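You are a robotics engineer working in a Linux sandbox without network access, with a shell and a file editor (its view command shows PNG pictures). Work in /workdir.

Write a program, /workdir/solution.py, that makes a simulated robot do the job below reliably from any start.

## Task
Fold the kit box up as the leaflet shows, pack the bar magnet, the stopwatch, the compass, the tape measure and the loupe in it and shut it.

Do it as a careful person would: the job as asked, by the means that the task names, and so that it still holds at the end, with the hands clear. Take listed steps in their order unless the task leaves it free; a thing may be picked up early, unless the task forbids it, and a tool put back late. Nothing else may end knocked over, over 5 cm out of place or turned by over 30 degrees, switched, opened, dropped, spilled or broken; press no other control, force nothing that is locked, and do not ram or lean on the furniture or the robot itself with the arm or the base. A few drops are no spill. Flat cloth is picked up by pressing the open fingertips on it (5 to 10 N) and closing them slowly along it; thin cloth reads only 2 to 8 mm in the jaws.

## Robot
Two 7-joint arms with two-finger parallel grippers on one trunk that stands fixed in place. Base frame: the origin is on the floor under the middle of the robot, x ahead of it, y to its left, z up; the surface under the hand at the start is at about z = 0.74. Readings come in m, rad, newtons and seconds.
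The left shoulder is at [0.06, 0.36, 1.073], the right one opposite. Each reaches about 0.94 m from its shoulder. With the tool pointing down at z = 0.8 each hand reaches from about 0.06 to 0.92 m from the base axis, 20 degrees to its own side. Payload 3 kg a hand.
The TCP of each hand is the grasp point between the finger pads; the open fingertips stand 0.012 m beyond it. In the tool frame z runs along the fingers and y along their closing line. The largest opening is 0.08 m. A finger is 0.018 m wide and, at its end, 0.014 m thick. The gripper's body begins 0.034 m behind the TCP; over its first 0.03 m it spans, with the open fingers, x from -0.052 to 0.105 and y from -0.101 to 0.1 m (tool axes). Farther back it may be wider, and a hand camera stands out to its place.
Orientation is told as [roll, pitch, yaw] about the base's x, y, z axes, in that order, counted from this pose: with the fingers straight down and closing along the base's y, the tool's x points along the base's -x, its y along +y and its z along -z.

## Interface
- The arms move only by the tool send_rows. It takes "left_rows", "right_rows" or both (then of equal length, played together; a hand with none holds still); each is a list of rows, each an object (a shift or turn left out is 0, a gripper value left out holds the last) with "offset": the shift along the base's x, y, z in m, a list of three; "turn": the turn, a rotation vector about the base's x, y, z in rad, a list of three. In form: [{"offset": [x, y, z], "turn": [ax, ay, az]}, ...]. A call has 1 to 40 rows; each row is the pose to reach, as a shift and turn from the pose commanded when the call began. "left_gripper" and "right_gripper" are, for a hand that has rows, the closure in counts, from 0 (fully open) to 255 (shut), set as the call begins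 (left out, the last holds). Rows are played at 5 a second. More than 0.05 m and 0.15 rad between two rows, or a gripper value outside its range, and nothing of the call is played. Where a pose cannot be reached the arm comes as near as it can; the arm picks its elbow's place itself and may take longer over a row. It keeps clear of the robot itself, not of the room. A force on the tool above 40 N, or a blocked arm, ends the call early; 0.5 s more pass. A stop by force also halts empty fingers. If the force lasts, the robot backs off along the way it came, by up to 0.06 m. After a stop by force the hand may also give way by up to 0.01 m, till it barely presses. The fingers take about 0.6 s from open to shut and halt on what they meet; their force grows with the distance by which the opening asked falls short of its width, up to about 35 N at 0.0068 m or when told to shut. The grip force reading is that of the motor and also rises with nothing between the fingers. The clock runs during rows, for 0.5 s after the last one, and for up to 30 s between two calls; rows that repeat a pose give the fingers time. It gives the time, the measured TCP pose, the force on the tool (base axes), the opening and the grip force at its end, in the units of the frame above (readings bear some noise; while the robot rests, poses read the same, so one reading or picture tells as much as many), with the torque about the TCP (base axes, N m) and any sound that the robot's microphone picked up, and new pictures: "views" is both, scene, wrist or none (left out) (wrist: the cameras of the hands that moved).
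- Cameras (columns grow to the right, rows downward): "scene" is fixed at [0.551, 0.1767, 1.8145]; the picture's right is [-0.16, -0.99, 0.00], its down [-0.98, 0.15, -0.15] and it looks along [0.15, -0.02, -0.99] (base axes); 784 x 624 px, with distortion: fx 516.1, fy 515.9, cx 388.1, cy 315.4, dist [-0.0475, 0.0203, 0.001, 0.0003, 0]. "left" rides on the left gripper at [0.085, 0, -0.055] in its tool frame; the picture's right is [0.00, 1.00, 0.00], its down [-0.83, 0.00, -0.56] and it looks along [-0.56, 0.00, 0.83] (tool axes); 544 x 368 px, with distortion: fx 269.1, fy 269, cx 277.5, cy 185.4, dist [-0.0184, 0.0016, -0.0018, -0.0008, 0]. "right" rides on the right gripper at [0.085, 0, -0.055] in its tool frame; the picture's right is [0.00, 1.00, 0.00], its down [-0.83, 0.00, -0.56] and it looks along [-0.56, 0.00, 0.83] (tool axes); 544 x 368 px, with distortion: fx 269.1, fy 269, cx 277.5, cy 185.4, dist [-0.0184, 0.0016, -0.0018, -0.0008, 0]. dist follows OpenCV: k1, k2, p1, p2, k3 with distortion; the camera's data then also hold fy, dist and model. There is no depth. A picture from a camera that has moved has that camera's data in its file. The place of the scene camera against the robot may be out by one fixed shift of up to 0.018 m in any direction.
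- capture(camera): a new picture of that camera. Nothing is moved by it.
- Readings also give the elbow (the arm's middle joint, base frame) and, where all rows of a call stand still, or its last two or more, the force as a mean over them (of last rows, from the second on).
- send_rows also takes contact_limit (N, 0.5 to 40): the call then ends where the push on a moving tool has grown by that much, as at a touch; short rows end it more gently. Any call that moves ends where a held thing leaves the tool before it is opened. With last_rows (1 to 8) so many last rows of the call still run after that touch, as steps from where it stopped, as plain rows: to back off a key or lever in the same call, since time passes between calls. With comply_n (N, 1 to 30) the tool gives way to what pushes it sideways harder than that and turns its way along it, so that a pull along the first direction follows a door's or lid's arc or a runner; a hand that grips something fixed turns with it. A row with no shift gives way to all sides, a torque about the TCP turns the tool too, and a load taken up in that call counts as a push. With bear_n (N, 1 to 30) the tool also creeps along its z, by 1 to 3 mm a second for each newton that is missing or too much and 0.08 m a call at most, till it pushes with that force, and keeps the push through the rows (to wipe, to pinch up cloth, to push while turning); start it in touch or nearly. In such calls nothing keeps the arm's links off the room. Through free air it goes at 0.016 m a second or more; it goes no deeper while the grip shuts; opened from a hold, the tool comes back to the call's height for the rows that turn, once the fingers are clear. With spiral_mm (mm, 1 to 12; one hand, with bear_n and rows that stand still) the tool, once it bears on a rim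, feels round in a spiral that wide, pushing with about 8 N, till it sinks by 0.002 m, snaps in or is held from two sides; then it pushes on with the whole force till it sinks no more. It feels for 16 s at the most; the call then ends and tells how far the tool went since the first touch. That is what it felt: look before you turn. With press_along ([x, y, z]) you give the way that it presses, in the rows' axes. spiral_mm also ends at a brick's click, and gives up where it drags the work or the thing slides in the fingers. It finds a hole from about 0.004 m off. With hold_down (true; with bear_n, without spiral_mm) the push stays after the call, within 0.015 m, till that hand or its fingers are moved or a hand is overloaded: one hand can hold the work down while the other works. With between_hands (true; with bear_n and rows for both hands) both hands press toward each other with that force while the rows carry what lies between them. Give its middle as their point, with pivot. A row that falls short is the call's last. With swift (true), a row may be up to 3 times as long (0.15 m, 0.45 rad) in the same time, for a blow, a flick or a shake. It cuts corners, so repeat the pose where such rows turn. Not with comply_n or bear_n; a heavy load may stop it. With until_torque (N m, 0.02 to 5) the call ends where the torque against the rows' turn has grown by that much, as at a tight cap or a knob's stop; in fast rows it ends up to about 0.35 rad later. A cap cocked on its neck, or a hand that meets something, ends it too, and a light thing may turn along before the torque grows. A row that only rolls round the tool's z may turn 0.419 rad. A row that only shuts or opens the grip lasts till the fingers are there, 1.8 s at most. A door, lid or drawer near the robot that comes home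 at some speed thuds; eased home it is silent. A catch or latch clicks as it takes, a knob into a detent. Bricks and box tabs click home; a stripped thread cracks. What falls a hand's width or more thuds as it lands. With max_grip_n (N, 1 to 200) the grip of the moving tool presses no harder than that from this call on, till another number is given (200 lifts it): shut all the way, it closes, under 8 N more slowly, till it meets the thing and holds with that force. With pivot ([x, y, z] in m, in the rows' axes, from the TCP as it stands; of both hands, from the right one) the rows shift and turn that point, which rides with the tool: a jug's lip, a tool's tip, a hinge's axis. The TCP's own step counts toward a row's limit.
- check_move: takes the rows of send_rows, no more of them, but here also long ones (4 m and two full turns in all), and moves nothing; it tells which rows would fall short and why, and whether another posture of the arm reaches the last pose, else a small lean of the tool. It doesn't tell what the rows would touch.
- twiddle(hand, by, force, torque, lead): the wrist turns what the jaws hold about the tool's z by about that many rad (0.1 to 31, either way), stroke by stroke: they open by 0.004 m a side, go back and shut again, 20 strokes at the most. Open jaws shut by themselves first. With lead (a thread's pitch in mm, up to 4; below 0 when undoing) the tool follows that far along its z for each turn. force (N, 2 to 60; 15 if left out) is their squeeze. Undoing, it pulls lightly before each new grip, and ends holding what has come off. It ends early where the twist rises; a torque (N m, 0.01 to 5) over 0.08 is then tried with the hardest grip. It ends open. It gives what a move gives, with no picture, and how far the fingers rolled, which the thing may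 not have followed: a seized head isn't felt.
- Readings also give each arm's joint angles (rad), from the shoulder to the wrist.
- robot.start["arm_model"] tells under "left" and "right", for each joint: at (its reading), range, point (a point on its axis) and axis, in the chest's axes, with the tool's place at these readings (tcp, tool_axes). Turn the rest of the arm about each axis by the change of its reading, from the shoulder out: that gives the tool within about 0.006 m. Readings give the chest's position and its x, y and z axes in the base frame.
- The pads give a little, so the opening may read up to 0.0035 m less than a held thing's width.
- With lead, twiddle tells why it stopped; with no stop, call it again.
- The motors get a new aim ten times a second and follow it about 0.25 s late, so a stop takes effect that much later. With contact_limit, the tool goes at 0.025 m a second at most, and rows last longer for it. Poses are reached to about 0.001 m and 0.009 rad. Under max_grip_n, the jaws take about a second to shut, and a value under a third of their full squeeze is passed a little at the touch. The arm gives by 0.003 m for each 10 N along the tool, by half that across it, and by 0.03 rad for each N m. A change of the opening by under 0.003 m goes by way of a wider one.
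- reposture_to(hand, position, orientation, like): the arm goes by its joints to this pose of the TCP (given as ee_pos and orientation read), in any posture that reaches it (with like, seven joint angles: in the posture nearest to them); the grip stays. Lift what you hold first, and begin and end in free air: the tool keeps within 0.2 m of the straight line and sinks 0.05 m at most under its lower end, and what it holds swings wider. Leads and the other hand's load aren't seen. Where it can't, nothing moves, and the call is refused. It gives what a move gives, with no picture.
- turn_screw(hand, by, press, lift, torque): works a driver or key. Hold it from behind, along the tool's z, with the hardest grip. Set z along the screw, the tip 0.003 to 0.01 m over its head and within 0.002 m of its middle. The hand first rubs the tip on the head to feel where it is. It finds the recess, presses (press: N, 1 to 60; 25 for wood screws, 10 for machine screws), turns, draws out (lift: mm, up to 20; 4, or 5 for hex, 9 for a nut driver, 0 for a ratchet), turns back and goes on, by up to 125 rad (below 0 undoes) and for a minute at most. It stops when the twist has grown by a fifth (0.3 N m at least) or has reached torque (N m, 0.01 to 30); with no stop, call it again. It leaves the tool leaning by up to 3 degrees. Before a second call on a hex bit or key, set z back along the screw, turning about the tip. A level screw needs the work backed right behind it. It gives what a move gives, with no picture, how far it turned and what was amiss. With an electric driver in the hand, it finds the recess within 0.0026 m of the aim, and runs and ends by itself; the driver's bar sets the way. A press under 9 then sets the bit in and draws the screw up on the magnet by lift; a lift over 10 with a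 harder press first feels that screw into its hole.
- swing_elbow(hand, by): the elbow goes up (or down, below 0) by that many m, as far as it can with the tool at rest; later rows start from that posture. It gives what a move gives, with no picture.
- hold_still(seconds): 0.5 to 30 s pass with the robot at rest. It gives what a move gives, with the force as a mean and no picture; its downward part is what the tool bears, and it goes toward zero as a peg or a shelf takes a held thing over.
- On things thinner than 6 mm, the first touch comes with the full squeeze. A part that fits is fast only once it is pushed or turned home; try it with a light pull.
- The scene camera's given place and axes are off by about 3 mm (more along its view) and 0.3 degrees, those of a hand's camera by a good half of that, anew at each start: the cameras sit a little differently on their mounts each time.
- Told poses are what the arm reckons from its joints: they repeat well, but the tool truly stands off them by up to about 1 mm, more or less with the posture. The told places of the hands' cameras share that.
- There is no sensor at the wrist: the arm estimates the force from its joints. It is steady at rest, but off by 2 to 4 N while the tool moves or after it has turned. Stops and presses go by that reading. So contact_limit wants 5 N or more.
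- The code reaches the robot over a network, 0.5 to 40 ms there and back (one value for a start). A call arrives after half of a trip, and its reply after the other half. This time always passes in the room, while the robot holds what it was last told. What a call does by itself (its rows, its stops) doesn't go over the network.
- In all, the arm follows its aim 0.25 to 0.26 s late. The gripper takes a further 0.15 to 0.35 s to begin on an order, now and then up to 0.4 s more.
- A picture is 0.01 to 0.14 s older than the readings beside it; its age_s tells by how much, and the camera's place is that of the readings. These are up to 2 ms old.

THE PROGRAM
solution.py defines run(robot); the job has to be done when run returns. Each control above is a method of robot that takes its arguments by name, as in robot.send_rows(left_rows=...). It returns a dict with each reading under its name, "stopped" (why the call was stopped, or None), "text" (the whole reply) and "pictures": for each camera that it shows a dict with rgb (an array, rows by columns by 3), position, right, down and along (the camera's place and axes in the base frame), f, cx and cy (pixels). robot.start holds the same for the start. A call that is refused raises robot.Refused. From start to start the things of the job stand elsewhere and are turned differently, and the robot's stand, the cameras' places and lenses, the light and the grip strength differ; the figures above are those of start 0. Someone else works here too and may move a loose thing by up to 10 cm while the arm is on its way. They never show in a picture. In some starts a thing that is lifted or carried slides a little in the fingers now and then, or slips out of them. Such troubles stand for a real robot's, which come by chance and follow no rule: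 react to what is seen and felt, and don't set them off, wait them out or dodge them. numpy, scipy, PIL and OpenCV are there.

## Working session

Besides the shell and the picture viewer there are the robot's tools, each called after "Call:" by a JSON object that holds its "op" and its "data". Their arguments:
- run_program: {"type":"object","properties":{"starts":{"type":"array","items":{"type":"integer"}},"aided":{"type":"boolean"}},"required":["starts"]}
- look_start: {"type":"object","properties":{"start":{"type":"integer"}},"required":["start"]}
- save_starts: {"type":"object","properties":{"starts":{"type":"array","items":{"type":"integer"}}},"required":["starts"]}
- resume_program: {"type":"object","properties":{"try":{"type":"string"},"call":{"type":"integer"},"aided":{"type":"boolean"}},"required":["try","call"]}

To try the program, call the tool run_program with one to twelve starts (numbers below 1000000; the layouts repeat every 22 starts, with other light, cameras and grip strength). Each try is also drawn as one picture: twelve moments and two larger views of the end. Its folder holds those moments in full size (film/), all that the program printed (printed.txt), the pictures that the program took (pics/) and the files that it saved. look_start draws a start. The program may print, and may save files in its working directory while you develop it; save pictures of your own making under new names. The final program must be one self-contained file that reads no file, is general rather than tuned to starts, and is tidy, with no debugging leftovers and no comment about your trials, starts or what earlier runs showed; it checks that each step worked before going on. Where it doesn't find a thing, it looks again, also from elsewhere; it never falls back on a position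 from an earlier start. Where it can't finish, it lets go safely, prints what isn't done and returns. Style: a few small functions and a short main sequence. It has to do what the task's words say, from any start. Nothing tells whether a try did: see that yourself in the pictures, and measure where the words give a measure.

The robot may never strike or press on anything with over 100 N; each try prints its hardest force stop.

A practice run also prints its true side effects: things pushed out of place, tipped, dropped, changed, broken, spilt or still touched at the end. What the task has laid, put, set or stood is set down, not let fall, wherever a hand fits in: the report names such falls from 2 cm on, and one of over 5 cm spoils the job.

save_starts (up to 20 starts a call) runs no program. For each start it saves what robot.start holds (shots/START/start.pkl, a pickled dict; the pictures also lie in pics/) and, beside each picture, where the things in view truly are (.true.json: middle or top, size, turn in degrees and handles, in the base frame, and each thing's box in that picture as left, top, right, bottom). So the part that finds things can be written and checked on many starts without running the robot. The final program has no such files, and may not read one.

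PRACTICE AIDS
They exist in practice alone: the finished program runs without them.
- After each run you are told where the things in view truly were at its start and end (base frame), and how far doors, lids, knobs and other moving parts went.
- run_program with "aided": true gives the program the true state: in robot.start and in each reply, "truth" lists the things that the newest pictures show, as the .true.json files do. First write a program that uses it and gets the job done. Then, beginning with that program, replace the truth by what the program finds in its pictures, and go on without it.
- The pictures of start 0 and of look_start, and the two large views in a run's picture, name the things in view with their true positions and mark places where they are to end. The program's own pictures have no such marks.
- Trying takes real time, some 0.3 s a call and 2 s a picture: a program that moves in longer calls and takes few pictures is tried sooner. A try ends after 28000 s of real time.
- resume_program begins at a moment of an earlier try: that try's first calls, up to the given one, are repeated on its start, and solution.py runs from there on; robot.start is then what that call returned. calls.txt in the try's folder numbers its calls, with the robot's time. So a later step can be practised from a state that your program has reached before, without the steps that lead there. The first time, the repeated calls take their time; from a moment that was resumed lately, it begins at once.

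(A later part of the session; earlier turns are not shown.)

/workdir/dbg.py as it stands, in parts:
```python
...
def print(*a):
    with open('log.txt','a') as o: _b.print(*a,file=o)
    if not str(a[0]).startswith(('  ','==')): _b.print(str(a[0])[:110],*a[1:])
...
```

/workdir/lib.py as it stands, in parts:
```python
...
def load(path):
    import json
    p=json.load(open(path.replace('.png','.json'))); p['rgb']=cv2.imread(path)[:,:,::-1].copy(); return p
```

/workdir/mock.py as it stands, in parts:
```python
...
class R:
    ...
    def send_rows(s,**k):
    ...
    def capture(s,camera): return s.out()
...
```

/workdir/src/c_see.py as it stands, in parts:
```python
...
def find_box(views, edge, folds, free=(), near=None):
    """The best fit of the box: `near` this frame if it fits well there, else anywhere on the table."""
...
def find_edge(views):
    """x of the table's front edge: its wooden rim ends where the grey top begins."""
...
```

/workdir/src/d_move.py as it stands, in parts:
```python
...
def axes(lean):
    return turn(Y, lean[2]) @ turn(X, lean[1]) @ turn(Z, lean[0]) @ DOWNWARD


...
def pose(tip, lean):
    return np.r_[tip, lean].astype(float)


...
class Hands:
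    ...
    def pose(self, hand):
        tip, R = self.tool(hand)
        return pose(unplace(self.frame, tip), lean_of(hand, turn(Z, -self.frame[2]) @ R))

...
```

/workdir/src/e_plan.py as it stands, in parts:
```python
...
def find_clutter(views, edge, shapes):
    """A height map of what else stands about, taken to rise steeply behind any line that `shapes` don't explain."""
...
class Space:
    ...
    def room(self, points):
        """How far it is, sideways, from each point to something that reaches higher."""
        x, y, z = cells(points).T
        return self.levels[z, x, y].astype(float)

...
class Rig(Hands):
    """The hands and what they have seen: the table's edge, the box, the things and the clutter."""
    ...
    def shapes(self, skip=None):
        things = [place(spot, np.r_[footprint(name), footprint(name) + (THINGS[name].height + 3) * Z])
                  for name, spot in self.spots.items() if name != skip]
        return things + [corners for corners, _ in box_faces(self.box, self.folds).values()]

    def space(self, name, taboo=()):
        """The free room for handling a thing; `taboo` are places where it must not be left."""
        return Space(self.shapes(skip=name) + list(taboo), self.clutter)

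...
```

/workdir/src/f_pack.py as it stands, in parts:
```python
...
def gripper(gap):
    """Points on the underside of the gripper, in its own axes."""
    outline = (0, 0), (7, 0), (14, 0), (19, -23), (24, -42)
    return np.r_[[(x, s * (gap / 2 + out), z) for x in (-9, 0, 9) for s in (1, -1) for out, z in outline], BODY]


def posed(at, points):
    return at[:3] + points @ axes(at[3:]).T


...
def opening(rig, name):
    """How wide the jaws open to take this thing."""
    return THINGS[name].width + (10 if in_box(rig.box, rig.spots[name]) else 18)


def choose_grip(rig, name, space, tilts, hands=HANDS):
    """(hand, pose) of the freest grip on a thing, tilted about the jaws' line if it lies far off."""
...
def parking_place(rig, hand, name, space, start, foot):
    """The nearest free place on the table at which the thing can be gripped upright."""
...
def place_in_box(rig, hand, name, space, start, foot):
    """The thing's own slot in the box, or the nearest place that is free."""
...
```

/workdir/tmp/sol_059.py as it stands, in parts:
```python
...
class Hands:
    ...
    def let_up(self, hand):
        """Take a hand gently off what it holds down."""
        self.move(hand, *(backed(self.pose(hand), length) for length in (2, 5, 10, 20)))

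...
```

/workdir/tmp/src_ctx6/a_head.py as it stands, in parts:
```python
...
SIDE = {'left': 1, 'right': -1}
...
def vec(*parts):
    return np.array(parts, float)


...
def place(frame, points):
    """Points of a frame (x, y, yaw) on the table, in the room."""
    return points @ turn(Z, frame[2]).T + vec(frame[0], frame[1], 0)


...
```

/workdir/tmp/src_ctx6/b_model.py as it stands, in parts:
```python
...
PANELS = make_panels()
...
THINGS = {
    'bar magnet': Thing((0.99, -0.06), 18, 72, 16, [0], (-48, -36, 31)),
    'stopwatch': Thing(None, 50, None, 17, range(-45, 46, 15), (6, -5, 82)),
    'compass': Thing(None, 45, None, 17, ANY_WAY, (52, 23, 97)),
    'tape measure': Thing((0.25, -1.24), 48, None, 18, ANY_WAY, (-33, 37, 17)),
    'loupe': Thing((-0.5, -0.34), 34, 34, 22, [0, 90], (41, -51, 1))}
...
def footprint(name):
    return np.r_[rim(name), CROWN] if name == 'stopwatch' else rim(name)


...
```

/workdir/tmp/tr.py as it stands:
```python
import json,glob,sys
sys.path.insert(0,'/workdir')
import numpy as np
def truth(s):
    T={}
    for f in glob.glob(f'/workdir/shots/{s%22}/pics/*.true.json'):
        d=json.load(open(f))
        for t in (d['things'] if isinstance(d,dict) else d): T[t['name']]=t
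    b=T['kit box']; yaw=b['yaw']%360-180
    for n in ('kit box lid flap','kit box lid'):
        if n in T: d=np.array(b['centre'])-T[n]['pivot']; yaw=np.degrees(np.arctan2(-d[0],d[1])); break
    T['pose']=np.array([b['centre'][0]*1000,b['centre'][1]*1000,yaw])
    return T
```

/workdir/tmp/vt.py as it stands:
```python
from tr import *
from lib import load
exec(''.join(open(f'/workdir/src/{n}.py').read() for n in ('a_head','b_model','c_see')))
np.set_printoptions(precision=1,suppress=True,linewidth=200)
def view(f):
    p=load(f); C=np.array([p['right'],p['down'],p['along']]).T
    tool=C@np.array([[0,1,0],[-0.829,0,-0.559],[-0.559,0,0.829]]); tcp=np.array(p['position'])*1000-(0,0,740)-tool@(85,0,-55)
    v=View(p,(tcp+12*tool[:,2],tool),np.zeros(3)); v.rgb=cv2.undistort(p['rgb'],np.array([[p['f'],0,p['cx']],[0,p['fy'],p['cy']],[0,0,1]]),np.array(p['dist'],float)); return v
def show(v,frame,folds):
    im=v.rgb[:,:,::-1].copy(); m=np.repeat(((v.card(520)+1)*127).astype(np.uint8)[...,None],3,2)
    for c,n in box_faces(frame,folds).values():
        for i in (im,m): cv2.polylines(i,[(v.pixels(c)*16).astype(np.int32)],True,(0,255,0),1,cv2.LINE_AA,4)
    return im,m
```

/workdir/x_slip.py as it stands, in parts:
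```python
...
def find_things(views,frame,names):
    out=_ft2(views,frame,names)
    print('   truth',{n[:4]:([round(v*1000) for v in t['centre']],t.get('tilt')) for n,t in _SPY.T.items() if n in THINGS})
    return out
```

```bash
cd /workdir/tmp && cat > t11.py <<'EOF'
import sys,glob,os; sys.path.insert(0,'/workdir')
exec(open('/workdir/tmp/vt.py').read())
exec(''.join(open(f'/workdir/src/{n}.py').read() for n in ('d_move','e_plan','f_pack')))
d='/workdir/runs/059_start141/pics/'
class Rb:
    start={}
rig=Rig(Rb)
rig.can_reach=lambda *a: True
rig.pose=lambda h: pose((590,250*SIDE[h],340),(0,0,0))
vs=[view(d+'034_left.png'),view(d+'035_right.png')]
rig.edge=find_edge(vs); rig.box=find_box(vs,rig.edge,{})[0]; rig.spots=find_things(vs,rig.box,THINGS)
print(rig.edge,rig.spots)
rig.clutter=find_clutter(vs,rig.edge,rig.shapes())
folds={k:89 for k in PANELS if k not in('floor','back','lid')}; folds['back']=5
rig.folds=folds
for a,b in (('372_left','373_right'),('378_left','379_right'),('384_left','385_right'),('407_left','408_right'),('427_left','428_right'),('447_left','448_right'),('507_left','508_right')):
    vs=[view(d+a+'.png'),view(d+b+'.png')]
    rig.box=find_box(vs,rig.edge,folds,near=vec(630,40,0))[0]; rig.spots.update(find_things(vs,rig.box,THINGS))
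    name='bar magnet'; sp=rig.space(name)
    hand,at=choose_grip(rig,name,sp,[0])
    print(a,rig.box,rig.spots[name],hand,at, None if hand is None else sp.room(posed(at,gripper(opening(rig,name)))).min())
    if hand:
        foot = place((*at[:2], rig.spots[name][2]), footprint(name)); foot=(foot - at[:3]) @ axes(at[3:])
        print('  inbox',place_in_box(rig,hand,name,sp,at,foot))
    hand,at=choose_grip(rig,name,sp,range(-36,37,9))
    if hand:
        foot = place((*at[:2], rig.spots[name][2]), footprint(name)); foot=(foot - at[:3]) @ axes(at[3:])
        print('  park',at,parking_place(rig,hand,name,sp,at,foot))
EOF
python3 t11.py; python3 t8.py 059_start141 059_start138 059_start143
```

```text
517.0 {'bar magnet': array([761.6, 371.2, -10. ]), 'stopwatch': array([ 772. , -356.7,  435. ]), 'compass': array([673.3, 321.6, 411. ]), 'tape measure': array([837.5, 353.1,  64. ]), 'loupe': array([ 603.5, -316.5,   42. ])}
372_left [628.3  35.4   0.3] [761.6 371.2 -10. ] left [ 761.6  371.2    5.  -100.     0.     0. ] 21.0
  inbox [580.4  -0.8  12.  -58.7   0.    0. ]
  park [ 761.6  371.2    5.  -100.     0.     0. ] [ 757.   370.     5.5 -100.     0.     0. ]
378_left [628.1  35.2  -0.1] [761.6 371.2 -10. ] left [ 761.6  371.2    5.  -100.     0.     0. ] 21.0
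  inbox [580.   -0.7  12.  -59.1   0.    0. ]
  park [ 761.6  371.2    5.  -100.     0.     0. ] [ 757.   370.     5.5 -100.     0.     0. ]
384_left [628.5  36.4   0.3] [761.8 371.3 -10. ] left [ 761.8  371.3    5.  -100.     0.     0. ] 21.0
  inbox [580.6   0.2  12.  -58.7   0.    0. ]
  park [ 761.8  371.3    5.  -100.     0.     0. ] [ 757.   370.     5.5 -100.     0.     0. ]
407_left [629.   36.    0.4] [806.3 457.3 -11. ] left [ 806.3  457.3    5.  -101.     0.     0. ] 0.0
  inbox [581.3  -0.3  12.  -58.6   0.    0. ]
  park [ 806.3  457.3   15.8 -103.5   35.2   -7.9] [ 777.   420.    16.3 -103.5   35.2   -7.9]
427_left [628.4  36.6   0.6] [776.3 415.6 -12. ] left [ 776.3  415.6    5.  -102.     0.     0. ] 0.0
  inbox [580.8   0.1  12.  -58.4   0.    0. ]
  park [ 776.3  415.6    7.8 -102.6   17.6   -3.9] [ 777.   420.     8.3 -102.6   17.6   -3.9]
447_left [628.1  35.8   0.1] [777.9 417.8 -11. ] left [ 777.9  417.8    5.  -101.     0.     0. ] 0.0
  inbox [580.1  -0.3  12.  -58.9   0.    0. ]
  park [ 777.9  417.8    7.8 -101.6   17.7   -3.5] [ 777.   420.     8.3 -101.6   17.7   -3.5]
507_left [628.1  35.8   0.3] [776.7 419.1 -10. ] left [ 776.7  419.1    5.  -100.     0.     0. ] 0.0
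  inbox [580.3  -0.5  12.  -58.7   0.    0. ]
  park [ 776.7  419.1    7.8 -100.5   17.7   -3.2] [ 777.   420.     8.3 -100.5   17.7   -3.2]
```

View /workdir/tmp/s.png

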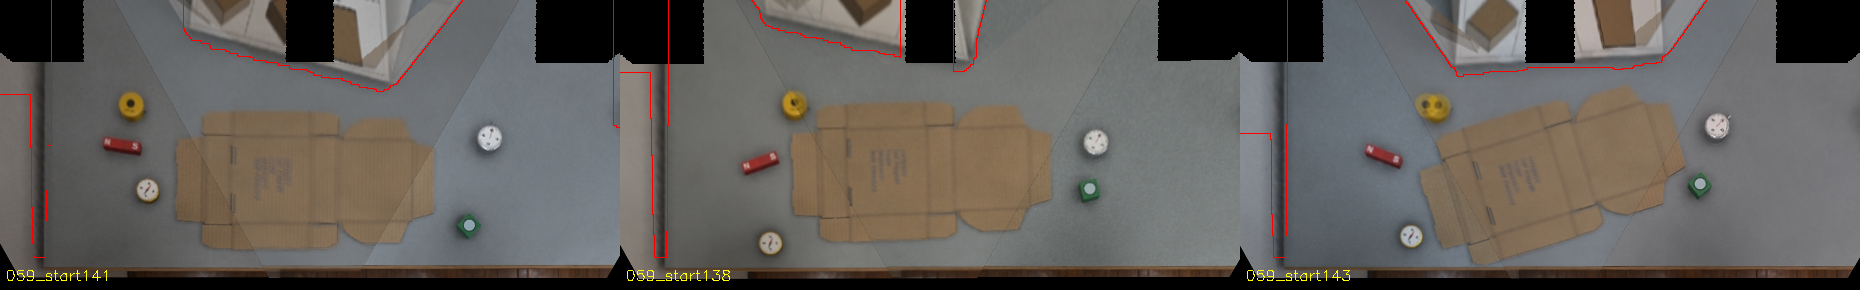

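```bash
cd /workdir && grep -v -E '^[0-9]+ [0-9.]+ s [a-z_]+$' runs/059_start143/calls.txt | head; cat runs/059_start143/printed.txt; grep -n -c . runs/059_start143/calls.txt; ls runs/059_start143/pics | grep png | tr '\n' ' '; echo; cat runs/059_start143/calls.txt | awk '{printf "%s:%s:%s ",$1,$2,substr($4,1,4)}' | cut -c1-3000; cat kin.py; cat sheet.py
```

```text
stopped in row 4 (left hand): the force on the tool passed its limit at 40 N (the readings are from after the stop); the commanded pose is now the measured one
the tape measure is out of reach
The box is folded, packed and shut.
518
000_left.png 000_right.png 000_scene.png 005_left.png 006_right.png 010_left.png 015_left.png 023_right.png 028_right.png 034_left.png 035_right.png 040_left.png 041_right.png 045_left.png 047_right.png 053_right.png 068_left.png 069_right.png 075_left.png 076_right.png 084_left.png 093_left.png 094_right.png 132_left.png 133_right.png 152_left.png 153_right.png 186_left.png 187_right.png 219_left.png 220_right.png 258_left.png 259_right.png 285_left.png 286_right.png 309_left.png 310_right.png 344_left.png 345_right.png 359_left.png 360_right.png 371_left.png 372_right.png 377_left.png 378_right.png 384_left.png 385_right.png 391_left.png 405_left.png 406_right.png 412_right.png 424_left.png 425_right.png 432_left.png 444_left.png 445_right.png 451_left.png 459_left.png 460_right.png 465_left.png 477_left.png 478_right.png 485_left.png 497_left.png 498_right.png 504_right.png 518_left.png 519_right.png 524_left.png 525_right.png 544_left.png 545_right.png 573_left.png 574_right.png 
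1:1.4:send 2:2.1:repo 3:2.9:repo 4:3.9:hold 5:3.9:capt 6:4.0:capt 7:6.7:send 8:7.7:hold 9:7.7:capt 10:12.5:send 11:14.1:send 12:15.1:hold 13:15.1:capt 14:19.2:send 15:20.7:repo 16:21.5:repo 17:23.4:send 18:24.4:hold 19:24.5:capt 20:29.2:send 21:30.7:send 22:31.7:hold 23:31.8:capt 24:36.5:send 25:37.4:send 26:38.8:repo 27:39.8:hold 28:39.9:capt 29:39.9:capt 30:40.9:send 31:42.2:repo 32:43.3:hold 33:43.3:capt 34:43.3:capt 35:44.9:send 36:46.2:repo 37:47.2:hold 38:47.2:capt 39:47.3:capt 40:48.3:chec 41:50.3:send 42:51.8:send 43:52.8:hold 44:52.9:capt 45:53.0:chec 46:54.6:send 47:59.9:send 48:62.2:send 49:67.4:send 50:69.3:send 51:70.9:send 52:72.4:send 53:75.0:send 54:76.3:repo 55:77.3:hold 56:77.3:capt 57:77.4:capt 58:79.8:send 59:80.6:repo 60:81.7:repo 61:82.8:hold 62:82.8:capt 63:82.8:capt 64:85.2:send 65:86.5:send 66:88.6:send 67:90.1:send 68:91.2:hold 69:91.2:capt 70:97.9:send 71:99.2:send 72:102.1:send 73:102.9:repo 74:104.1:repo 75:105.1:hold 76:105.2:capt 77:105.2:capt 78:108.8:send 79:113.0:send 80:114.3:send 81:117.3:send 82:118.9:send 83:122.6:send 84:123.6:send 85:125.7:send 86:129.5:send 87:132.6:send 88:133.7:hold 89:136.0:send 90:138.3:send 91:140.0:send 92:143.5:send 93:144.9:send 94:147.6:send 95:149.1:send 96:151.2:send 97:152.8:send 98:158.9:send 99:164.4:hold 100:168.2:send 101:169.9:send 102:171.2:send 103:176.2:send 104:177.0:repo 105:178.3:repo 106:179.3:hold 107:179.4:capt 108:179.4:capt 109:181.4:send 110:182.8:send 111:185.4:send 112:187.0:send 113:191.6:send 114:193.3:send 115:200.7:send 116:206.2:hold 117:209.1:send 118:210.8:send 119:212.1:send 120:217.1:send 121:217.8:repo 122:218.6:repo 123:219.6:hold 124:219.6:capt 125:219.7:capt 126:221.9:send 127:223.2:send 128:226.1:send 129:227.6:send 130:232.0:send 131:233.1:send 132:239.9:send 133:241.6:send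 134:244.6:send 135:246.1:send 136:250.6:hold 137:252.2:send 138:254.7:send 139:256.2:send 140:257.4:send 141:264.1:send 142:265.9:send 143:268.8:send 144:271.2:send 145:275.7:hold 146:277.2:send 147:279.8:send 148:281.1:send 149:286.1:send 150:287.2:repo 151:288.0:repo 152:289.0:hold 153:289.1:capt 154:289.1:capt 155:293.8:send 156:295.2:send 157:298.3:send 158:299.9:send 159:304.2:send 160:305.3:send 161:312.1:send 162:314.0:send 163:316.9:send 164:318.5:send 165:323.0:hold 166:324.5:send 167:327.1:send 168:328.8:send 169:329.9:send 170:336.7:send 171:338.4:send 172:341.4:send 173:342.9:send 174:347.4:hold 175:349.0:send 176:351.5:send 177:353.6:send 178:358.6:send 179:359.4:repo 180:360.7:repo 181:361.8:hold 182:361.8:capt 183:361.8:capt 184:366.8:send 185:368.1:send 186:370.1:send 187:371.0:send 188:373.3:send 189:374.9:send 190:379.0:send 191:380.6:hold 192:382.7:send 193:384.1:send 194:385.8:send 195:389.5:send 196:394.1:send 197:395.6:send 198:397.2:send 199:398.5:send 200:399.9:send 201:401.1:send 202:403.1:send 203:404.7:send 204:406.5:send 205:407.9:send 206:411.4:hold 207:413.0:send 208:414.6:send 209:416.1:send 210:417.6:send 211:419.2:send 212:420.7:send 213:422.
"""offline Panda model (world frame, m)"""
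import numpy as np, pickle
from scipy.spatial.transform import Rotation as Rot
from scipy.optimize import least_squares
AM=pickle.load(open('/workdir/shots/0/start.pkl','rb'))['arm_model']
CH=np.array([0,0,1.073])
def rodr(a,t):
    Kx=np.array([[0,-a[2],a[1]],[a[2],0,-a[0]],[-a[1],a[0],0]])
    return np.eye(3)+np.sin(t)*Kx+(1-np.cos(t))*Kx@Kx
def fk(h,q):
    m=AM[h]; R=np.eye(3); t=np.zeros(3); pts=[]; axs=[]
    for i in range(7):
        a=np.array(m['axis'][i]); a/=np.linalg.norm(a); p=np.array(m['point'][i])
        pts.append(R@p+t+CH); axs.append(R@a)
        Ri=rodr(a,q[i]-m['at'][i]); t=t+R@(p-Ri@p); R=R@Ri
    return R@np.array(m['tcp'])+t+CH, R@np.array(m['tool_axes']).T, np.array(pts), np.array(axs)
def ik(h,p,R,q0=None,w=0.003):
    m=AM[h]; lo,hi=np.array(m['range']).T
    q0=np.array(m['at'] if q0 is None else q0)
    def f(q):
        P,Q,_,_=fk(h,q)
        return np.r_[(P-p)*10,Rot.from_matrix(Q@R.T).as_rotvec(),w*(q-q0)]
    r=least_squares(f,np.clip(q0,lo+1e-3,hi-1e-3),bounds=(lo,hi))
    return r.x,np.linalg.norm(r.fun[:3])*100,np.degrees(np.linalg.norm(r.fun[3:6]))
import sys,glob,cv2,numpy as np
"""sheet.py run pattern1 pattern2 ... -> tmp/s.png ; pattern may end with @x0,y0,x1,y1"""
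run=glob.glob(f'/workdir/runs/{sys.argv[1]}*')[0]
ims=[]
for p in sys.argv[2:]:
    crop=None
    if '@' in p: p,c=p.split('@'); crop=[int(v) for v in c.split(',')]
    for f in sorted(glob.glob(f'{run}/pics/{p}*.png')+glob.glob(f'{run}/film/{p}*.png')):
        im=cv2.imread(f)
        if crop: im=im[crop[1]:crop[3],crop[0]:crop[2]]
        s=min(480/im.shape[1],340/im.shape[0]); im=cv2.resize(im,None,fx=s,fy=s,interpolation=cv2.INTER_CUBIC if s>1 else cv2.INTER_AREA)
        c=np.zeros((340,480,3),np.uint8); c[:im.shape[0],:im.shape[1]]=im
        cv2.putText(c,f.split('/')[-1][:-4],(4,16),0,0.55,(0,255,255),2); ims.append(c)
n=min(3,len(ims)) if len(ims)!=4 else 2
while len(ims)%n: ims.append(ims[0]*0)
cv2.imwrite('/workdir/tmp/s.png',np.vstack([np.hstack(ims[i:i+n]) for i in range(0,len(ims),n)]))
```

View /workdir/runs/059_start143/film.png

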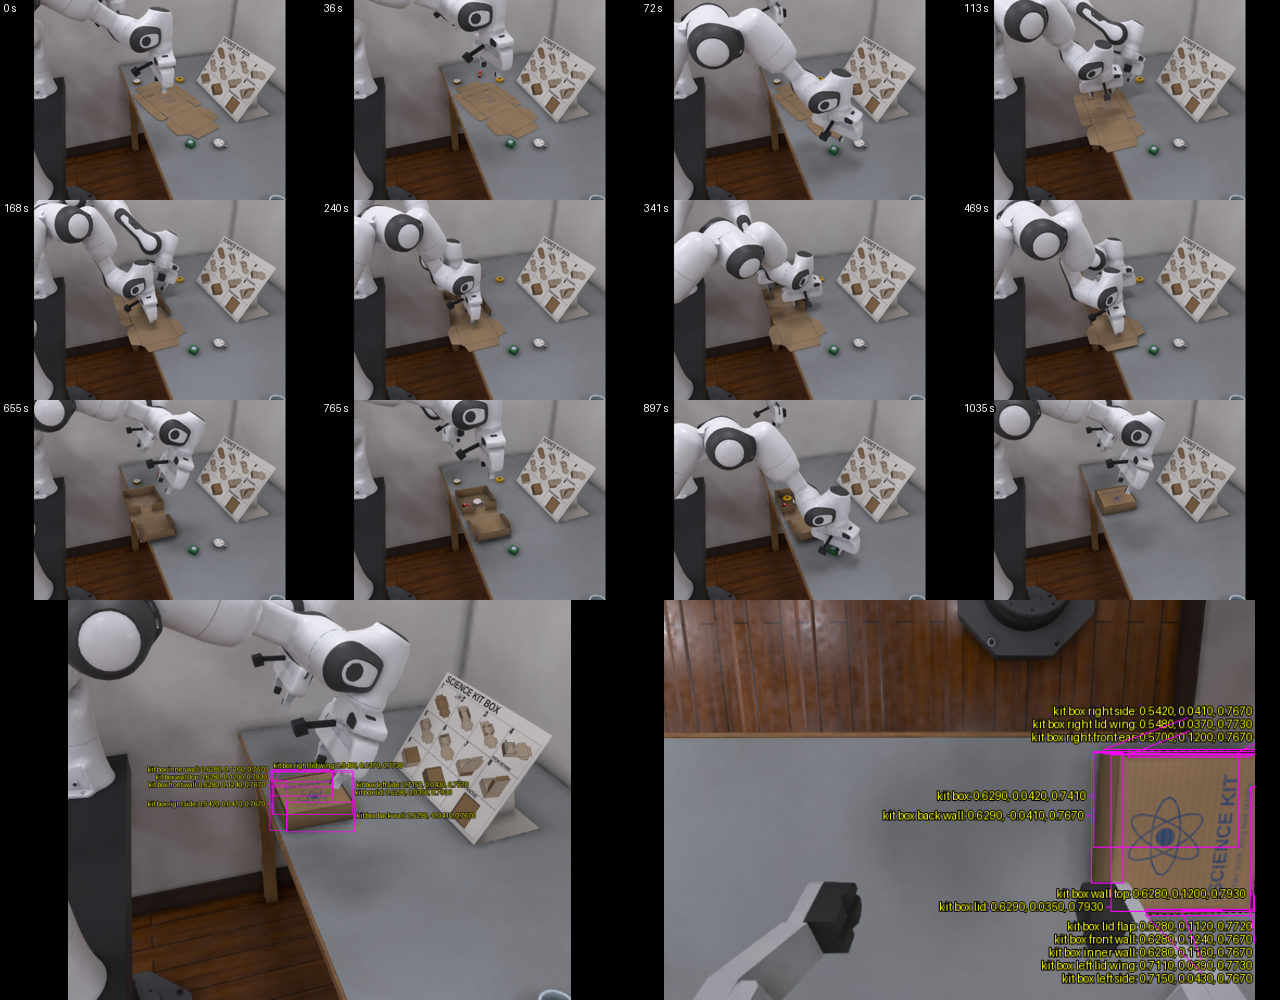

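```bash
cd /workdir && for r in 143 142; do cat runs/059_start$r/calls.txt | awk 'NR>1{printf "%s:%.1f:%s ",$1,$2-p,substr($4,1,4)} {p=$2}' | grep -o -E '(2[4-9][0-9]|3[0-3][0-9]):[^ ]*' | tr '\n' ' '; echo; echo; done; cat lg.py tj.py | head -60
```

```text
240:0.8:repo 241:1.4:repo 242:1.1:hold 243:0.0:capt 244:0.0:capt 245:4.2:send 246:4.7:send 247:0.8:send 248:1.3:send 249:1.3:send 250:3.2:send 251:1.5:send 252:3.8:send 253:0.9:send 254:2.3:send 255:3.8:send 256:6.1:send 257:5.5:hold 258:3.0:send 259:1.7:send 260:1.4:send 261:5.7:send 262:0.9:repo 263:0.9:repo 264:1.1:hold 265:0.0:capt 266:0.0:capt 267:2.1:repo 268:3.5:send 269:4.7:send 270:2.1:send 271:1.4:send 272:3.0:send 273:1.5:send 274:0.8:send 275:2.6:send 276:1.5:send 277:7.5:send 278:5.6:hold 279:2.9:send 280:1.7:send 281:0.8:send 282:1.7:send 283:1.6:send 284:6.5:send 285:5.6:hold 286:2.7:send 287:2.1:send 288:1.3:send 289:5.7:send 290:3.1:send 291:1.5:send 292:1.7:send 293:4.6:send 294:0.8:repo 295:1.2:repo 296:1.0:hold 297:0.0:capt 298:0.1:capt 299:2.2:repo 300:3.6:send 301:4.7:send 302:1.4:send 303:1.3:send 304:3.2:send 305:1.6:send 306:1.5:send 307:6.5:send 308:0.9:repo 309:1.5:repo 310:1.1:hold 311:0.0:capt 312:0.0:capt 313:5.4:send 314:1.4:send 315:1.7:send 316:2.3:send 317:1.8:send 318:1.5:send 319:4.6:send 320:0.7:repo 321:0.8:repo 322:1.0:hold 323:0.1:capt 324:0.0:capt 325:1.4:send 326:0.8:repo 327:0.7:repo 328:1.1:hold 329:0.0:capt 330:0.0:capt 331:2.8:send 332:1.6:repo 333:1.5:repo 334:1.0:hold 335:0.0:capt 336:0.1:capt 337:0.8:chec 338:0.2:chec 339:3.8:send 

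240:6.1:send 241:5.5:hold 242:2.9:send 243:2.3:send 244:1.3:send 245:5.5:send 246:0.8:repo 247:1.7:repo 248:1.0:hold 249:0.0:capt 250:0.0:capt 251:2.0:repo 252:3.5:send 253:4.5:send 254:1.3:send 255:1.3:send 256:2.8:send 257:1.5:send 258:0.7:send 259:2.6:send 260:1.5:send 261:7.5:send 262:5.6:hold 263:2.9:send 264:1.5:send 265:0.7:send 266:1.5:send 267:1.5:send 268:6.5:send 269:5.5:hold 270:2.7:send 271:1.3:send 272:1.3:send 273:5.5:send 274:0.8:repo 275:0.7:repo 276:1.0:hold 277:0.0:capt 278:0.1:capt 279:4.6:send 280:1.3:send 281:1.5:send 282:2.3:send 283:1.5:send 284:1.5:send 285:4.5:send 286:0.7:repo 287:0.7:repo 288:1.0:hold 289:0.0:capt 290:0.0:capt 291:1.5:send 292:0.7:repo 293:0.7:repo 294:1.0:hold 295:0.0:capt 296:0.0:capt 297:2.7:send 298:0.9:repo 299:1.5:repo 300:1.0:hold 301:0.0:capt 302:0.0:capt 303:0.8:chec 304:0.2:chec 305:3.4:send 306:1.7:send 307:1.0:hold 308:0.0:capt 309:0.1:chec 310:1.3:send 311:5.3:send 312:2.1:send 313:6.4:send 314:4.6:send 315:1.4:send 316:1.6:send 317:3.1:send 318:0.7:repo 319:1.0:hold 320:0.0:capt 321:0.0:capt 322:0.9:chec 323:0.2:chec 324:2.0:send 325:1.7:send 326:1.0:hold 327:0.0:capt 328:0.1:chec 329:1.3:send 330:5.3:send 331:2.1:send 332:7.0:send 333:4.7:send 334:1.7:send 335:1.7:send 336:3.7:send 337:1.0:hold 338:0.0:capt 339:0.0:capt 

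"""lg.py RUN [start] : short log (steps repeated, odd lines)"""
import sys,glob,re,collections
for d in sorted(glob.glob(f'/workdir/runs/{sys.argv[1]}_start'+(sys.argv[2] if len(sys.argv)>2 else '*'))):
    L=open(d+'/log.txt').read().split('\n'); c=collections.Counter(int(l.split()[1]) for l in L if l.startswith('=='))
    print('#',d.split('/')[-1],' '.join(f'{k}x{v}' for k,v in c.items() if v!={12:6,11:2,2:2}.get(k,1)),'last',max(c))
    step=None
    for l in L:
        if l.startswith('=='): step=l.split()[1]
        elif l.startswith('   !') and 'click, click' not in l and not (step=='7' and 'held thing' in l) or l.startswith('   REF') or (l and not l.startswith(' ')) or 'arrived False' in l: print('  ',step,l.strip()[:170])
    print('  ',[l for l in L if l.startswith('  see')][-1][:200])
import json,sys,glob,numpy as np
np.set_printoptions(precision=2,suppress=True,linewidth=200)
d=glob.glob(f'/workdir/runs/{sys.argv[1]}*')[0]; h=sys.argv[2]; a,b=int(sys.argv[3]),int(sys.argv[4]); last=None
for l in open(d+'/trace.txt'):
    o=json.loads(l); q=np.array(o[h+'_joint angles'])
    if a<=o['n']<=b and (last is None or np.abs(q-last).max()>0.06) and (len(sys.argv)<6 or o[h+'_ee_pos'][2]>0.98 and abs(o[h+'_ee_pos'][0]-.595)<.008):
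        print(o['n'],(np.array(o[h+'_ee_pos'])*1000-(0,0,740)).round().astype(int),np.degrees(o[h+'_orientation']).round().astype(int),q,'ey %.3f'%o[h+'_elbow'][1]); last=q
```

```bash
cd /workdir && cat > solution.py <<'EOF'
import numpy as np
def show(o):
    for k in o:
        if k.startswith(('left','right')) and 'moment' not in k: print(k, np.round(o[k],3).tolist())
def run(robot):
    show(robot.start)
    robot.capture(camera='scene'); robot.capture(camera='left'); robot.capture(camera='right')
    from scipy.spatial.transform import Rotation
    R = Rotation.from_euler('xyz', robot.start['left_orientation']).as_matrix() @ np.diag([-1.,1,-1])
    o=robot.send_rows(left_rows=[{'offset':(-R[:,2]*d/1000).tolist()} for d in (2,5,10,20)])
    print(o['text'][:200]); print('stopped',o['stopped'])
    for k in ('left_ee_pos','left_wrist_force','left_joint angles','left_elbow'): print(k,o[k])
    robot.capture(camera='scene')
EOF
```

```text
(no output)
```

Call:
{"op": "resume_program", "data": {"try": "059_start143", "call": 287}}

```text
start 143: the program ran to its end; ended at 609 s after 5 calls; force stops 0; side effects: kit box lid is still touched; picture: runs/060_start143/film.png
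truly, at the start (base frame, m): kit box middle [0.694, 0.059, 0.741], turned -163.0 degrees; bar magnet middle [0.743, 0.332, 0.748], turned -111.0 degrees; kit box inside top [0.694, 0.058, 0.743], turned -163.0 degrees; stopwatch middle [0.801, -0.338, 0.748], turned -136.0 degrees; compass middle [0.585, 0.278, 0.748], turned -102.0 degrees; tape measure middle [0.835, 0.226, 0.749], turned -77.0 degrees; loupe middle [0.682, -0.3, 0.751], turned -51.0 degrees; kit box right lid wing middle [0.659, -0.174, 0.741], turned to 0.0 degrees (shut 90.0, open 0.0); kit box right back ear middle [0.618, -0.075, 0.741], turned to 0.0 degrees (shut 90.0, open 0.0); kit box lid middle [0.755, -0.141, 0.741], turned to 0.0 degrees (shut 90.0, open 0.0); kit box lid flap middle [0.783, -0.234, 0.741], turned to 0.0 degrees (shut 90.0, open 0.0); kit box back wall middle [0.725, -0.043, 0.741], turned to -0.0 degrees (shut 90.0, open 0.0); kit box right side middle [0.587, 0.027, 0.741], turned to 0.0 degrees (shut 90.0, open 0.0); kit box right front ear middle [0.555, 0.129, 0.741], turned to -0.0 degrees (shut 90.0, open 0.0); kit box inner wall middle [0.646, 0.217, 0.741], turned to -0.0 degrees (shut 90.0, open 0.0); kit box wall top middle [0.654, 0.19, 0.741], turned to -0.0 degrees (shut 90.0, open 0.0)
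truly, at the end (base frame, m): kit box middle [0.562, 0.056, 0.743], turned -180.0 degrees; bar magnet middle [0.743, 0.332, 0.748], turned -111.0 degrees; stopwatch middle [0.801, -0.338, 0.748], turned -136.0 degrees; tape measure middle [0.835, 0.226, 0.749], turned -77.0 degrees; loupe middle [0.68, -0.34, 0.751], turned -52.0 degrees; kit box lid middle [0.563, -0.153, 0.744], turned to -0.7 degrees (shut 90.0, open 0.0); kit box back wall middle [0.562, -0.051, 0.742], turned to 2.7 degrees (shut 90.0, open 0.0); kit box left lid wing middle [0.644, -0.156, 0.764], turned to 90.4 degrees (shut 90.0, open 0.0); kit box right lid wing middle [0.481, -0.156, 0.764], turned to 92.5 degrees (shut 90.0, open 0.0); kit box left back ear middle [0.62, -0.022, 0.767], turned to 90.6 degrees (shut 90.0, open 0.0); kit box right back ear middle [0.504, -0.022, 0.767], turned to 91.2 degrees (shut 90.0, open 0.0); kit box lid flap middle [0.563, -0.233, 0.766], turned to 79.2 degrees (shut 90.0, open 0.0); kit box right side middle [0.475, 0.055, 0.769], turned to 89.1 degrees (shut 90.0, open 0.0)
truly, parts that move: kit box right lid wing turns from 90 (shut) to 0 (open) degrees: 0 at the start, 0 to 158.3 on the way, 92.5 at the end; kit box right back ear turns from 90 (shut) to 0 (open) degrees: 0 at the start, -27.9 to 158.2 on the way, 91.2 at the end; kit box lid turns from 90 (shut) to 0 (open) degrees: 0 at the start, -3.2 to 0.2 on the way, -0.7 at the end; kit box lid flap turns from 90 (shut) to 0 (open) degrees: 0 at the start, 0 to 136.6 on the way, 79.2 at the end; kit box back wall turns from 90 (shut) to 0 (open) degrees: -0 at the start, -0.2 to 81.1 on the way, 2.7 at the end; kit box right side turns from 90 (shut) to 0 (open) degrees: 0 at the start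, 0 to 146.6 on the way, 89.1 at the end; kit box right front ear turns from 90 (shut) to 0 (open) degrees: -0 at the start, -27.9 to 155.3 on the way, 89.6 at the end; kit box inner wall turns from 90 (shut) to 0 (open) degrees: -0 at the start, -0 to 107.8 on the way, 90 at the end
left_ee_pos [0.571, -0.123, 0.757]
left_orientation [-0.005, 0.637, 1.562]
left_wrist_force [-1.7, 1.2, 25.0]
left_still pressing with 25
left_finger_gap 0.05
left_gripper_force 0.5
left_joint angles [0.497, 0.892, 0.283, 1.696, 1.03, 0.332, 1.25]
left_elbow [0.309, 0.199, 1.21]
right_ee_pos [0.455, -0.32, 0.857]
right_orientation [0.002, -0.421, 1.564]
right_wrist_force [-2.2, 0.8, -0.3]
right_finger_gap 0.08
right_gripper_force 0.1
right_joint angles [0.19, 0.042, -0.162, 2.674, 0.846, 0.586, -2.29]
right_elbow [0.156, -0.355, 1.385]
right joints allow a turn about the tool's z of [4.363, -1.222]
time: 609.4
left_ee_pos: [0.5681, -0.1105, 0.7592]
left_orientation: [-0.002, 0.63, 1.562]
left_wrist_force: [-0.3, -1.0, -1.6]
left_moment: [0.0, -0.02, -0.15]
left_finger_gap: 0.0497
left_gripper_fo
stopped None
left_ee_pos [0.5681, -0.1105, 0.7592]
left_wrist_force [-0.3, -1.0, -1.6]
left_joint angles [0.476, 0.862, 0.288, 1.74, 1.038, 0.332, 1.229]
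left_elbow [0.3078, 0.206, 1.2191]
```

```bash
cd /workdir && cp tmp/sol_059.py solution.py && python3 - <<'EOF'
import json,glob,numpy as np,pickle
np.set_printoptions(precision=2,suppress=True,linewidth=200)
AM=pickle.load(open('shots/0/start.pkl','rb'))['arm_model']; print(np.array(AM['left']['range']).T)
for d in sorted(glob.glob('runs/052_start*'))[:5]:
    T=[json.loads(l) for l in open(d+'/trace.txt')]
    print(d)
    for a,b in zip(T,T[1:]):
        for h in ('left','right'):
            r=b['kw'].get(h+'_rows')
            if r and len(r)==4 and abs(np.linalg.norm(r[-1]['offset'])-0.02)<1e-3 and abs(np.linalg.norm(r[0]['offset'])-0.002)<3e-4:
                print('  ',b['n'],h,'asked',np.array(r[-1]['offset'])*1000,'got',(np.array(b[h+'_ee_pos'])-a[h+'_ee_pos'])*1000,'q',np.array(a[h+'_joint angles']))
EOF
```

```text
[[-2.86 -1.73 -2.86  0.1  -2.86 -0.58 -3.65]
 [ 2.86  1.73  2.86  3.04  2.86  3.12  2.08]]
runs/052_start123
   102 right asked [-1.32 -0.01 19.96] got [-2.5 -1.5  8.8] q [ 0.74  0.66 -0.18  2.07  0.21  0.37  0.41]
   119 right asked [ 3.13 -0.03 19.75] got [-0.6 -2.2  7.8] q [0.46 0.7  0.07 1.91 0.06 0.67 0.46]
   148 right asked [ 1.14 -0.05 19.97] got [-0.8 -1.4  8.4] q [ 0.48  0.68  0.05  1.98 -0.01  0.53  0.53]
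   177 left asked [-0.01  3.36 19.72] got [-1.3  4.2  8.3] q [ 0.04  0.57  0.22  2.26  0.17  0.29 -1.51]
   264 left asked [ 0.19 11.86 16.1 ] got [-0.4 13.1  4.9] q [0.53 0.86 0.29 1.75 1.1  0.3  1.22]
   292 left asked [ 0.06 11.78 16.16] got [-2.7 12.8  2.6] q [0.52 0.89 0.26 1.69 1.03 0.34 1.27]
runs/052_start129
   83 right asked [-1.36 -0.02 19.95] got [-2.5 -1.5  9.5] q [ 0.8   0.67 -0.23  2.06  0.29  0.38  0.34]
   100 right asked [ 3.17  0.03 19.75] got [-0.7 -2.3  7.4] q [0.46 0.71 0.06 1.89 0.06 0.68 0.45]
   129 right asked [ 1.16  0.01 19.97] got [-1.5 -1.5  7.6] q [ 0.48  0.69  0.05  1.96 -0.    0.55  0.52]
   158 left asked [-0.06  3.44 19.7 ] got [-1.3  3.8  9.4] q [ 0.04  0.57  0.22  2.26  0.18  0.28 -1.51]
   251 left asked [ 0.09 11.9  16.08] got [-0.8 12.5  4.8] q [0.5  0.87 0.32 1.76 1.07 0.28 1.22]
   279 left asked [ 0.07 11.93 16.05] got [-2.7 12.7  3.8] q [0.52 0.89 0.25 1.69 1.06 0.35 1.23]
runs/052_start130
   84 right asked [-1.4  -0.01 19.95] got [-2.7 -2.   8.5] q [ 0.82  0.67 -0.25  2.07  0.32  0.38  0.34]
   101 right asked [ 3.21  0.01 19.74] got [-0.4 -1.6  8.6] q [0.45 0.71 0.07 1.9  0.05 0.68 0.46]
   130 right asked [ 1.16 -0.01 19.97] got [-1.1 -1.3  8.2] q [ 0.47  0.68  0.06  1.97 -0.01  0.54  0.54]
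   159 left asked [-0.01  3.27 19.73] got [-0.8  4.   9.3] q [ 0.05  0.57  0.21  2.25  0.16  0.29 -1.51]
   246 left asked [ 0.23 11.81 16.14] got [-0.1 12.9  5.7] q [0.52 0.86 0.29 1.75 1.08 0.3  1.22]
   274 left asked [ 0.19 11.89 16.08] got [-1.8 13.   2.9] q [0.52 0.88 0.25 1.7  1.05 0.36 1.24]
runs/052_start131
   99 right asked [-1.44 -0.05 19.95] got [-3.  -1.6  9.3] q [ 0.81  0.68 -0.24  2.06  0.31  0.37  0.34]
   116 right asked [ 3.11 -0.02 19.76] got [-0.3 -2.   7. ] q [0.43 0.71 0.09 1.89 0.03 0.68 0.47]
   145 right asked [ 1.08 -0.   19.97] got [-1.6 -1.8  9.6] q [ 0.48  0.69  0.04  1.96 -0.    0.54  0.52]
   165 right asked [ 1.08  0.   19.97] got [-0.5 -1.2  8.8] q [ 0.48  0.69  0.04  1.96 -0.    0.54  0.52]
   194 left asked [-0.03  3.4  19.71] got [-1.9  4.4  8.4] q [ 0.04  0.58  0.22  2.25  0.16  0.29 -1.51]
   281 left asked [ 0.16 11.85 16.11] got [ 0.1 13.   6.3] q [0.52 0.86 0.3  1.75 1.08 0.29 1.23]
   309 left asked [-0.02 11.93 16.05] got [-3.2 12.8  2.9] q [0.5  0.89 0.29 1.7  1.02 0.33 1.26]
runs/052_start132
   94 right asked [-1.42 -0.04 19.95] got [-2.2 -1.3  8.6] q [ 0.82  0.67 -0.25  2.08  0.32  0.37  0.33]
   111 right asked [ 3.17 -0.03 19.75] got [-0.4 -1.1  8. ] q [0.45 0.7  0.07 1.91 0.06 0.67 0.46]
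   140 right asked [ 1.2  -0.04 19.96] got [-1.1 -2.   7.8] q [ 0.47  0.68  0.06  1.98 -0.01  0.54  0.52]
   169 left asked [-0.05  3.44 19.7 ] got [-1.2  4.   8.7] q [ 0.03  0.57  0.23  2.26  0.16  0.28 -1.5 ]
   252 left asked [ 0.22 11.85 16.11] got [ 0.2 13.5  6.2] q [0.5  0.86 0.32 1.76 1.06 0.29 1.23]
   280 left asked [ 0.06 11.9  16.08] got [-2.4 13.1  3.2] q [0.51 0.88 0.26 1.7  1.04 0.35 1.24]
```

```bash
cd /workdir && (cat tmp/sol_059.py; cat <<'EOF'
def run(robot):
    rig=Rig(robot); a=rig.pose('left')
    try: rig.let_up('left')
    except Trouble as t: print(t)
    print((rig.pose('left')-a).round(1), rig.reply['left_wrist_force'])
EOF
) > solution.py
```

```text
(no output)
```

Call:
{"op": "resume_program", "data": {"try": "059_start143", "call": 287}}

```text
start 143: the program ran to its end; ended at 609 s after 1 calls; force stops 0; side effects: kit box lid is still touched; picture: runs/061_start143/film.png
truly, at the start (base frame, m): kit box middle [0.694, 0.059, 0.741], turned -163.0 degrees; bar magnet middle [0.743, 0.332, 0.748], turned -111.0 degrees; kit box inside top [0.694, 0.058, 0.743], turned -163.0 degrees; stopwatch middle [0.801, -0.338, 0.748], turned -136.0 degrees; compass middle [0.585, 0.278, 0.748], turned -102.0 degrees; tape measure middle [0.835, 0.226, 0.749], turned -77.0 degrees; loupe middle [0.682, -0.3, 0.751], turned -51.0 degrees; kit box right lid wing middle [0.659, -0.174, 0.741], turned to 0.0 degrees (shut 90.0, open 0.0); kit box right back ear middle [0.618, -0.075, 0.741], turned to 0.0 degrees (shut 90.0, open 0.0); kit box lid middle [0.755, -0.141, 0.741], turned to 0.0 degrees (shut 90.0, open 0.0); kit box lid flap middle [0.783, -0.234, 0.741], turned to 0.0 degrees (shut 90.0, open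 0.0); kit box back wall middle [0.725, -0.043, 0.741], turned to -0.0 degrees (shut 90.0, open 0.0); kit box right side middle [0.587, 0.027, 0.741], turned to 0.0 degrees (shut 90.0, open 0.0); kit box right front ear middle [0.555, 0.129, 0.741], turned to -0.0 degrees (shut 90.0, open 0.0); kit box inner wall middle [0.646, 0.217, 0.741], turned to -0.0 degrees (shut 90.0, open 0.0); kit box wall top middle [0.654, 0.19, 0.741], turned to -0.0 degrees (shut 90.0, open 0.0)
truly, at the end (base frame, m): kit box middle [0.563, 0.057, 0.743], turned 180.0 degrees; bar magnet middle [0.743, 0.332, 0.748], turned -111.0 degrees; stopwatch middle [0.801, -0.338, 0.748], turned -136.0 degrees; tape measure middle [0.835, 0.226, 0.749], turned -77.0 degrees; loupe middle [0.68, -0.34, 0.751], turned -52.0 degrees; kit box lid middle [0.563, -0.152, 0.744], turned to -0.7 degrees (shut 90.0, open 0.0); kit box back wall middle [0.563, -0.05, 0.742], turned to 2.8 degrees (shut 90.0, open 0.0); kit box left lid wing middle [0.644, -0.155, 0.764], turned to 90.4 degrees (shut 90.0, open 0.0); kit box right lid wing middle [0.481, -0.155, 0.764], turned to 92.5 degrees (shut 90.0, open 0.0); kit box left back ear middle [0.621, -0.022, 0.767], turned to 90.6 degrees (shut 90.0, open 0.0); kit box right back ear middle [0.504, -0.021, 0.767], turned to 91.2 degrees (shut 90.0, open 0.0); kit box lid flap middle [0.563, -0.232, 0.766], turned to 79.2 degrees (shut 90.0, open 0.0); kit box left side middle [0.649, 0.056, 0.769], turned to 89.6 degrees (shut 90.0, open 0.0); kit box right side middle [0.476, 0.056, 0.769], turned to 89.1 degrees (shut 90.0, open 0.0)
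truly, parts that move: kit box right lid wing turns from 90 (shut) to 0 (open) degrees: 0 at the start, 0 to 92.5 on the way, 92.5 at the end; kit box right back ear turns from 90 (shut) to 0 (open) degrees: 0 at the start, 0 to 91.2 on the way, 91.2 at the end; kit box lid turns from 90 (shut) to 0 (open) degrees: 0 at the start, -0.7 to 0.1 on the way, -0.7 at the end; kit box lid flap turns from 90 (shut) to 0 (open) degrees: 0 at the start, 0 to 79.2 on the way, 79.2 at the end; kit box back wall turns from 90 (shut) to 0 (open) degrees: -0 at the start, -0 to 2.8 on the way, 2.8 at the end; kit box right side turns from 90 (shut) to 0 (open) degrees: 0 at the start, 0 to 89.1 on the way, 89.1 at the end; kit box right front ear turns from 90 (shut) to 0 (open) degrees: -0 at the start, -0 to -0 on the way, -0 at the end; kit box inner wall turns from 90 (shut) to 0 (open) degrees: -0 at the start, -0 to -0 on the way, -0 at the end
[-3.8 13.1  2.4 -0.1  0.3  0.2] [-0.8, -0.6, -1.3]
```

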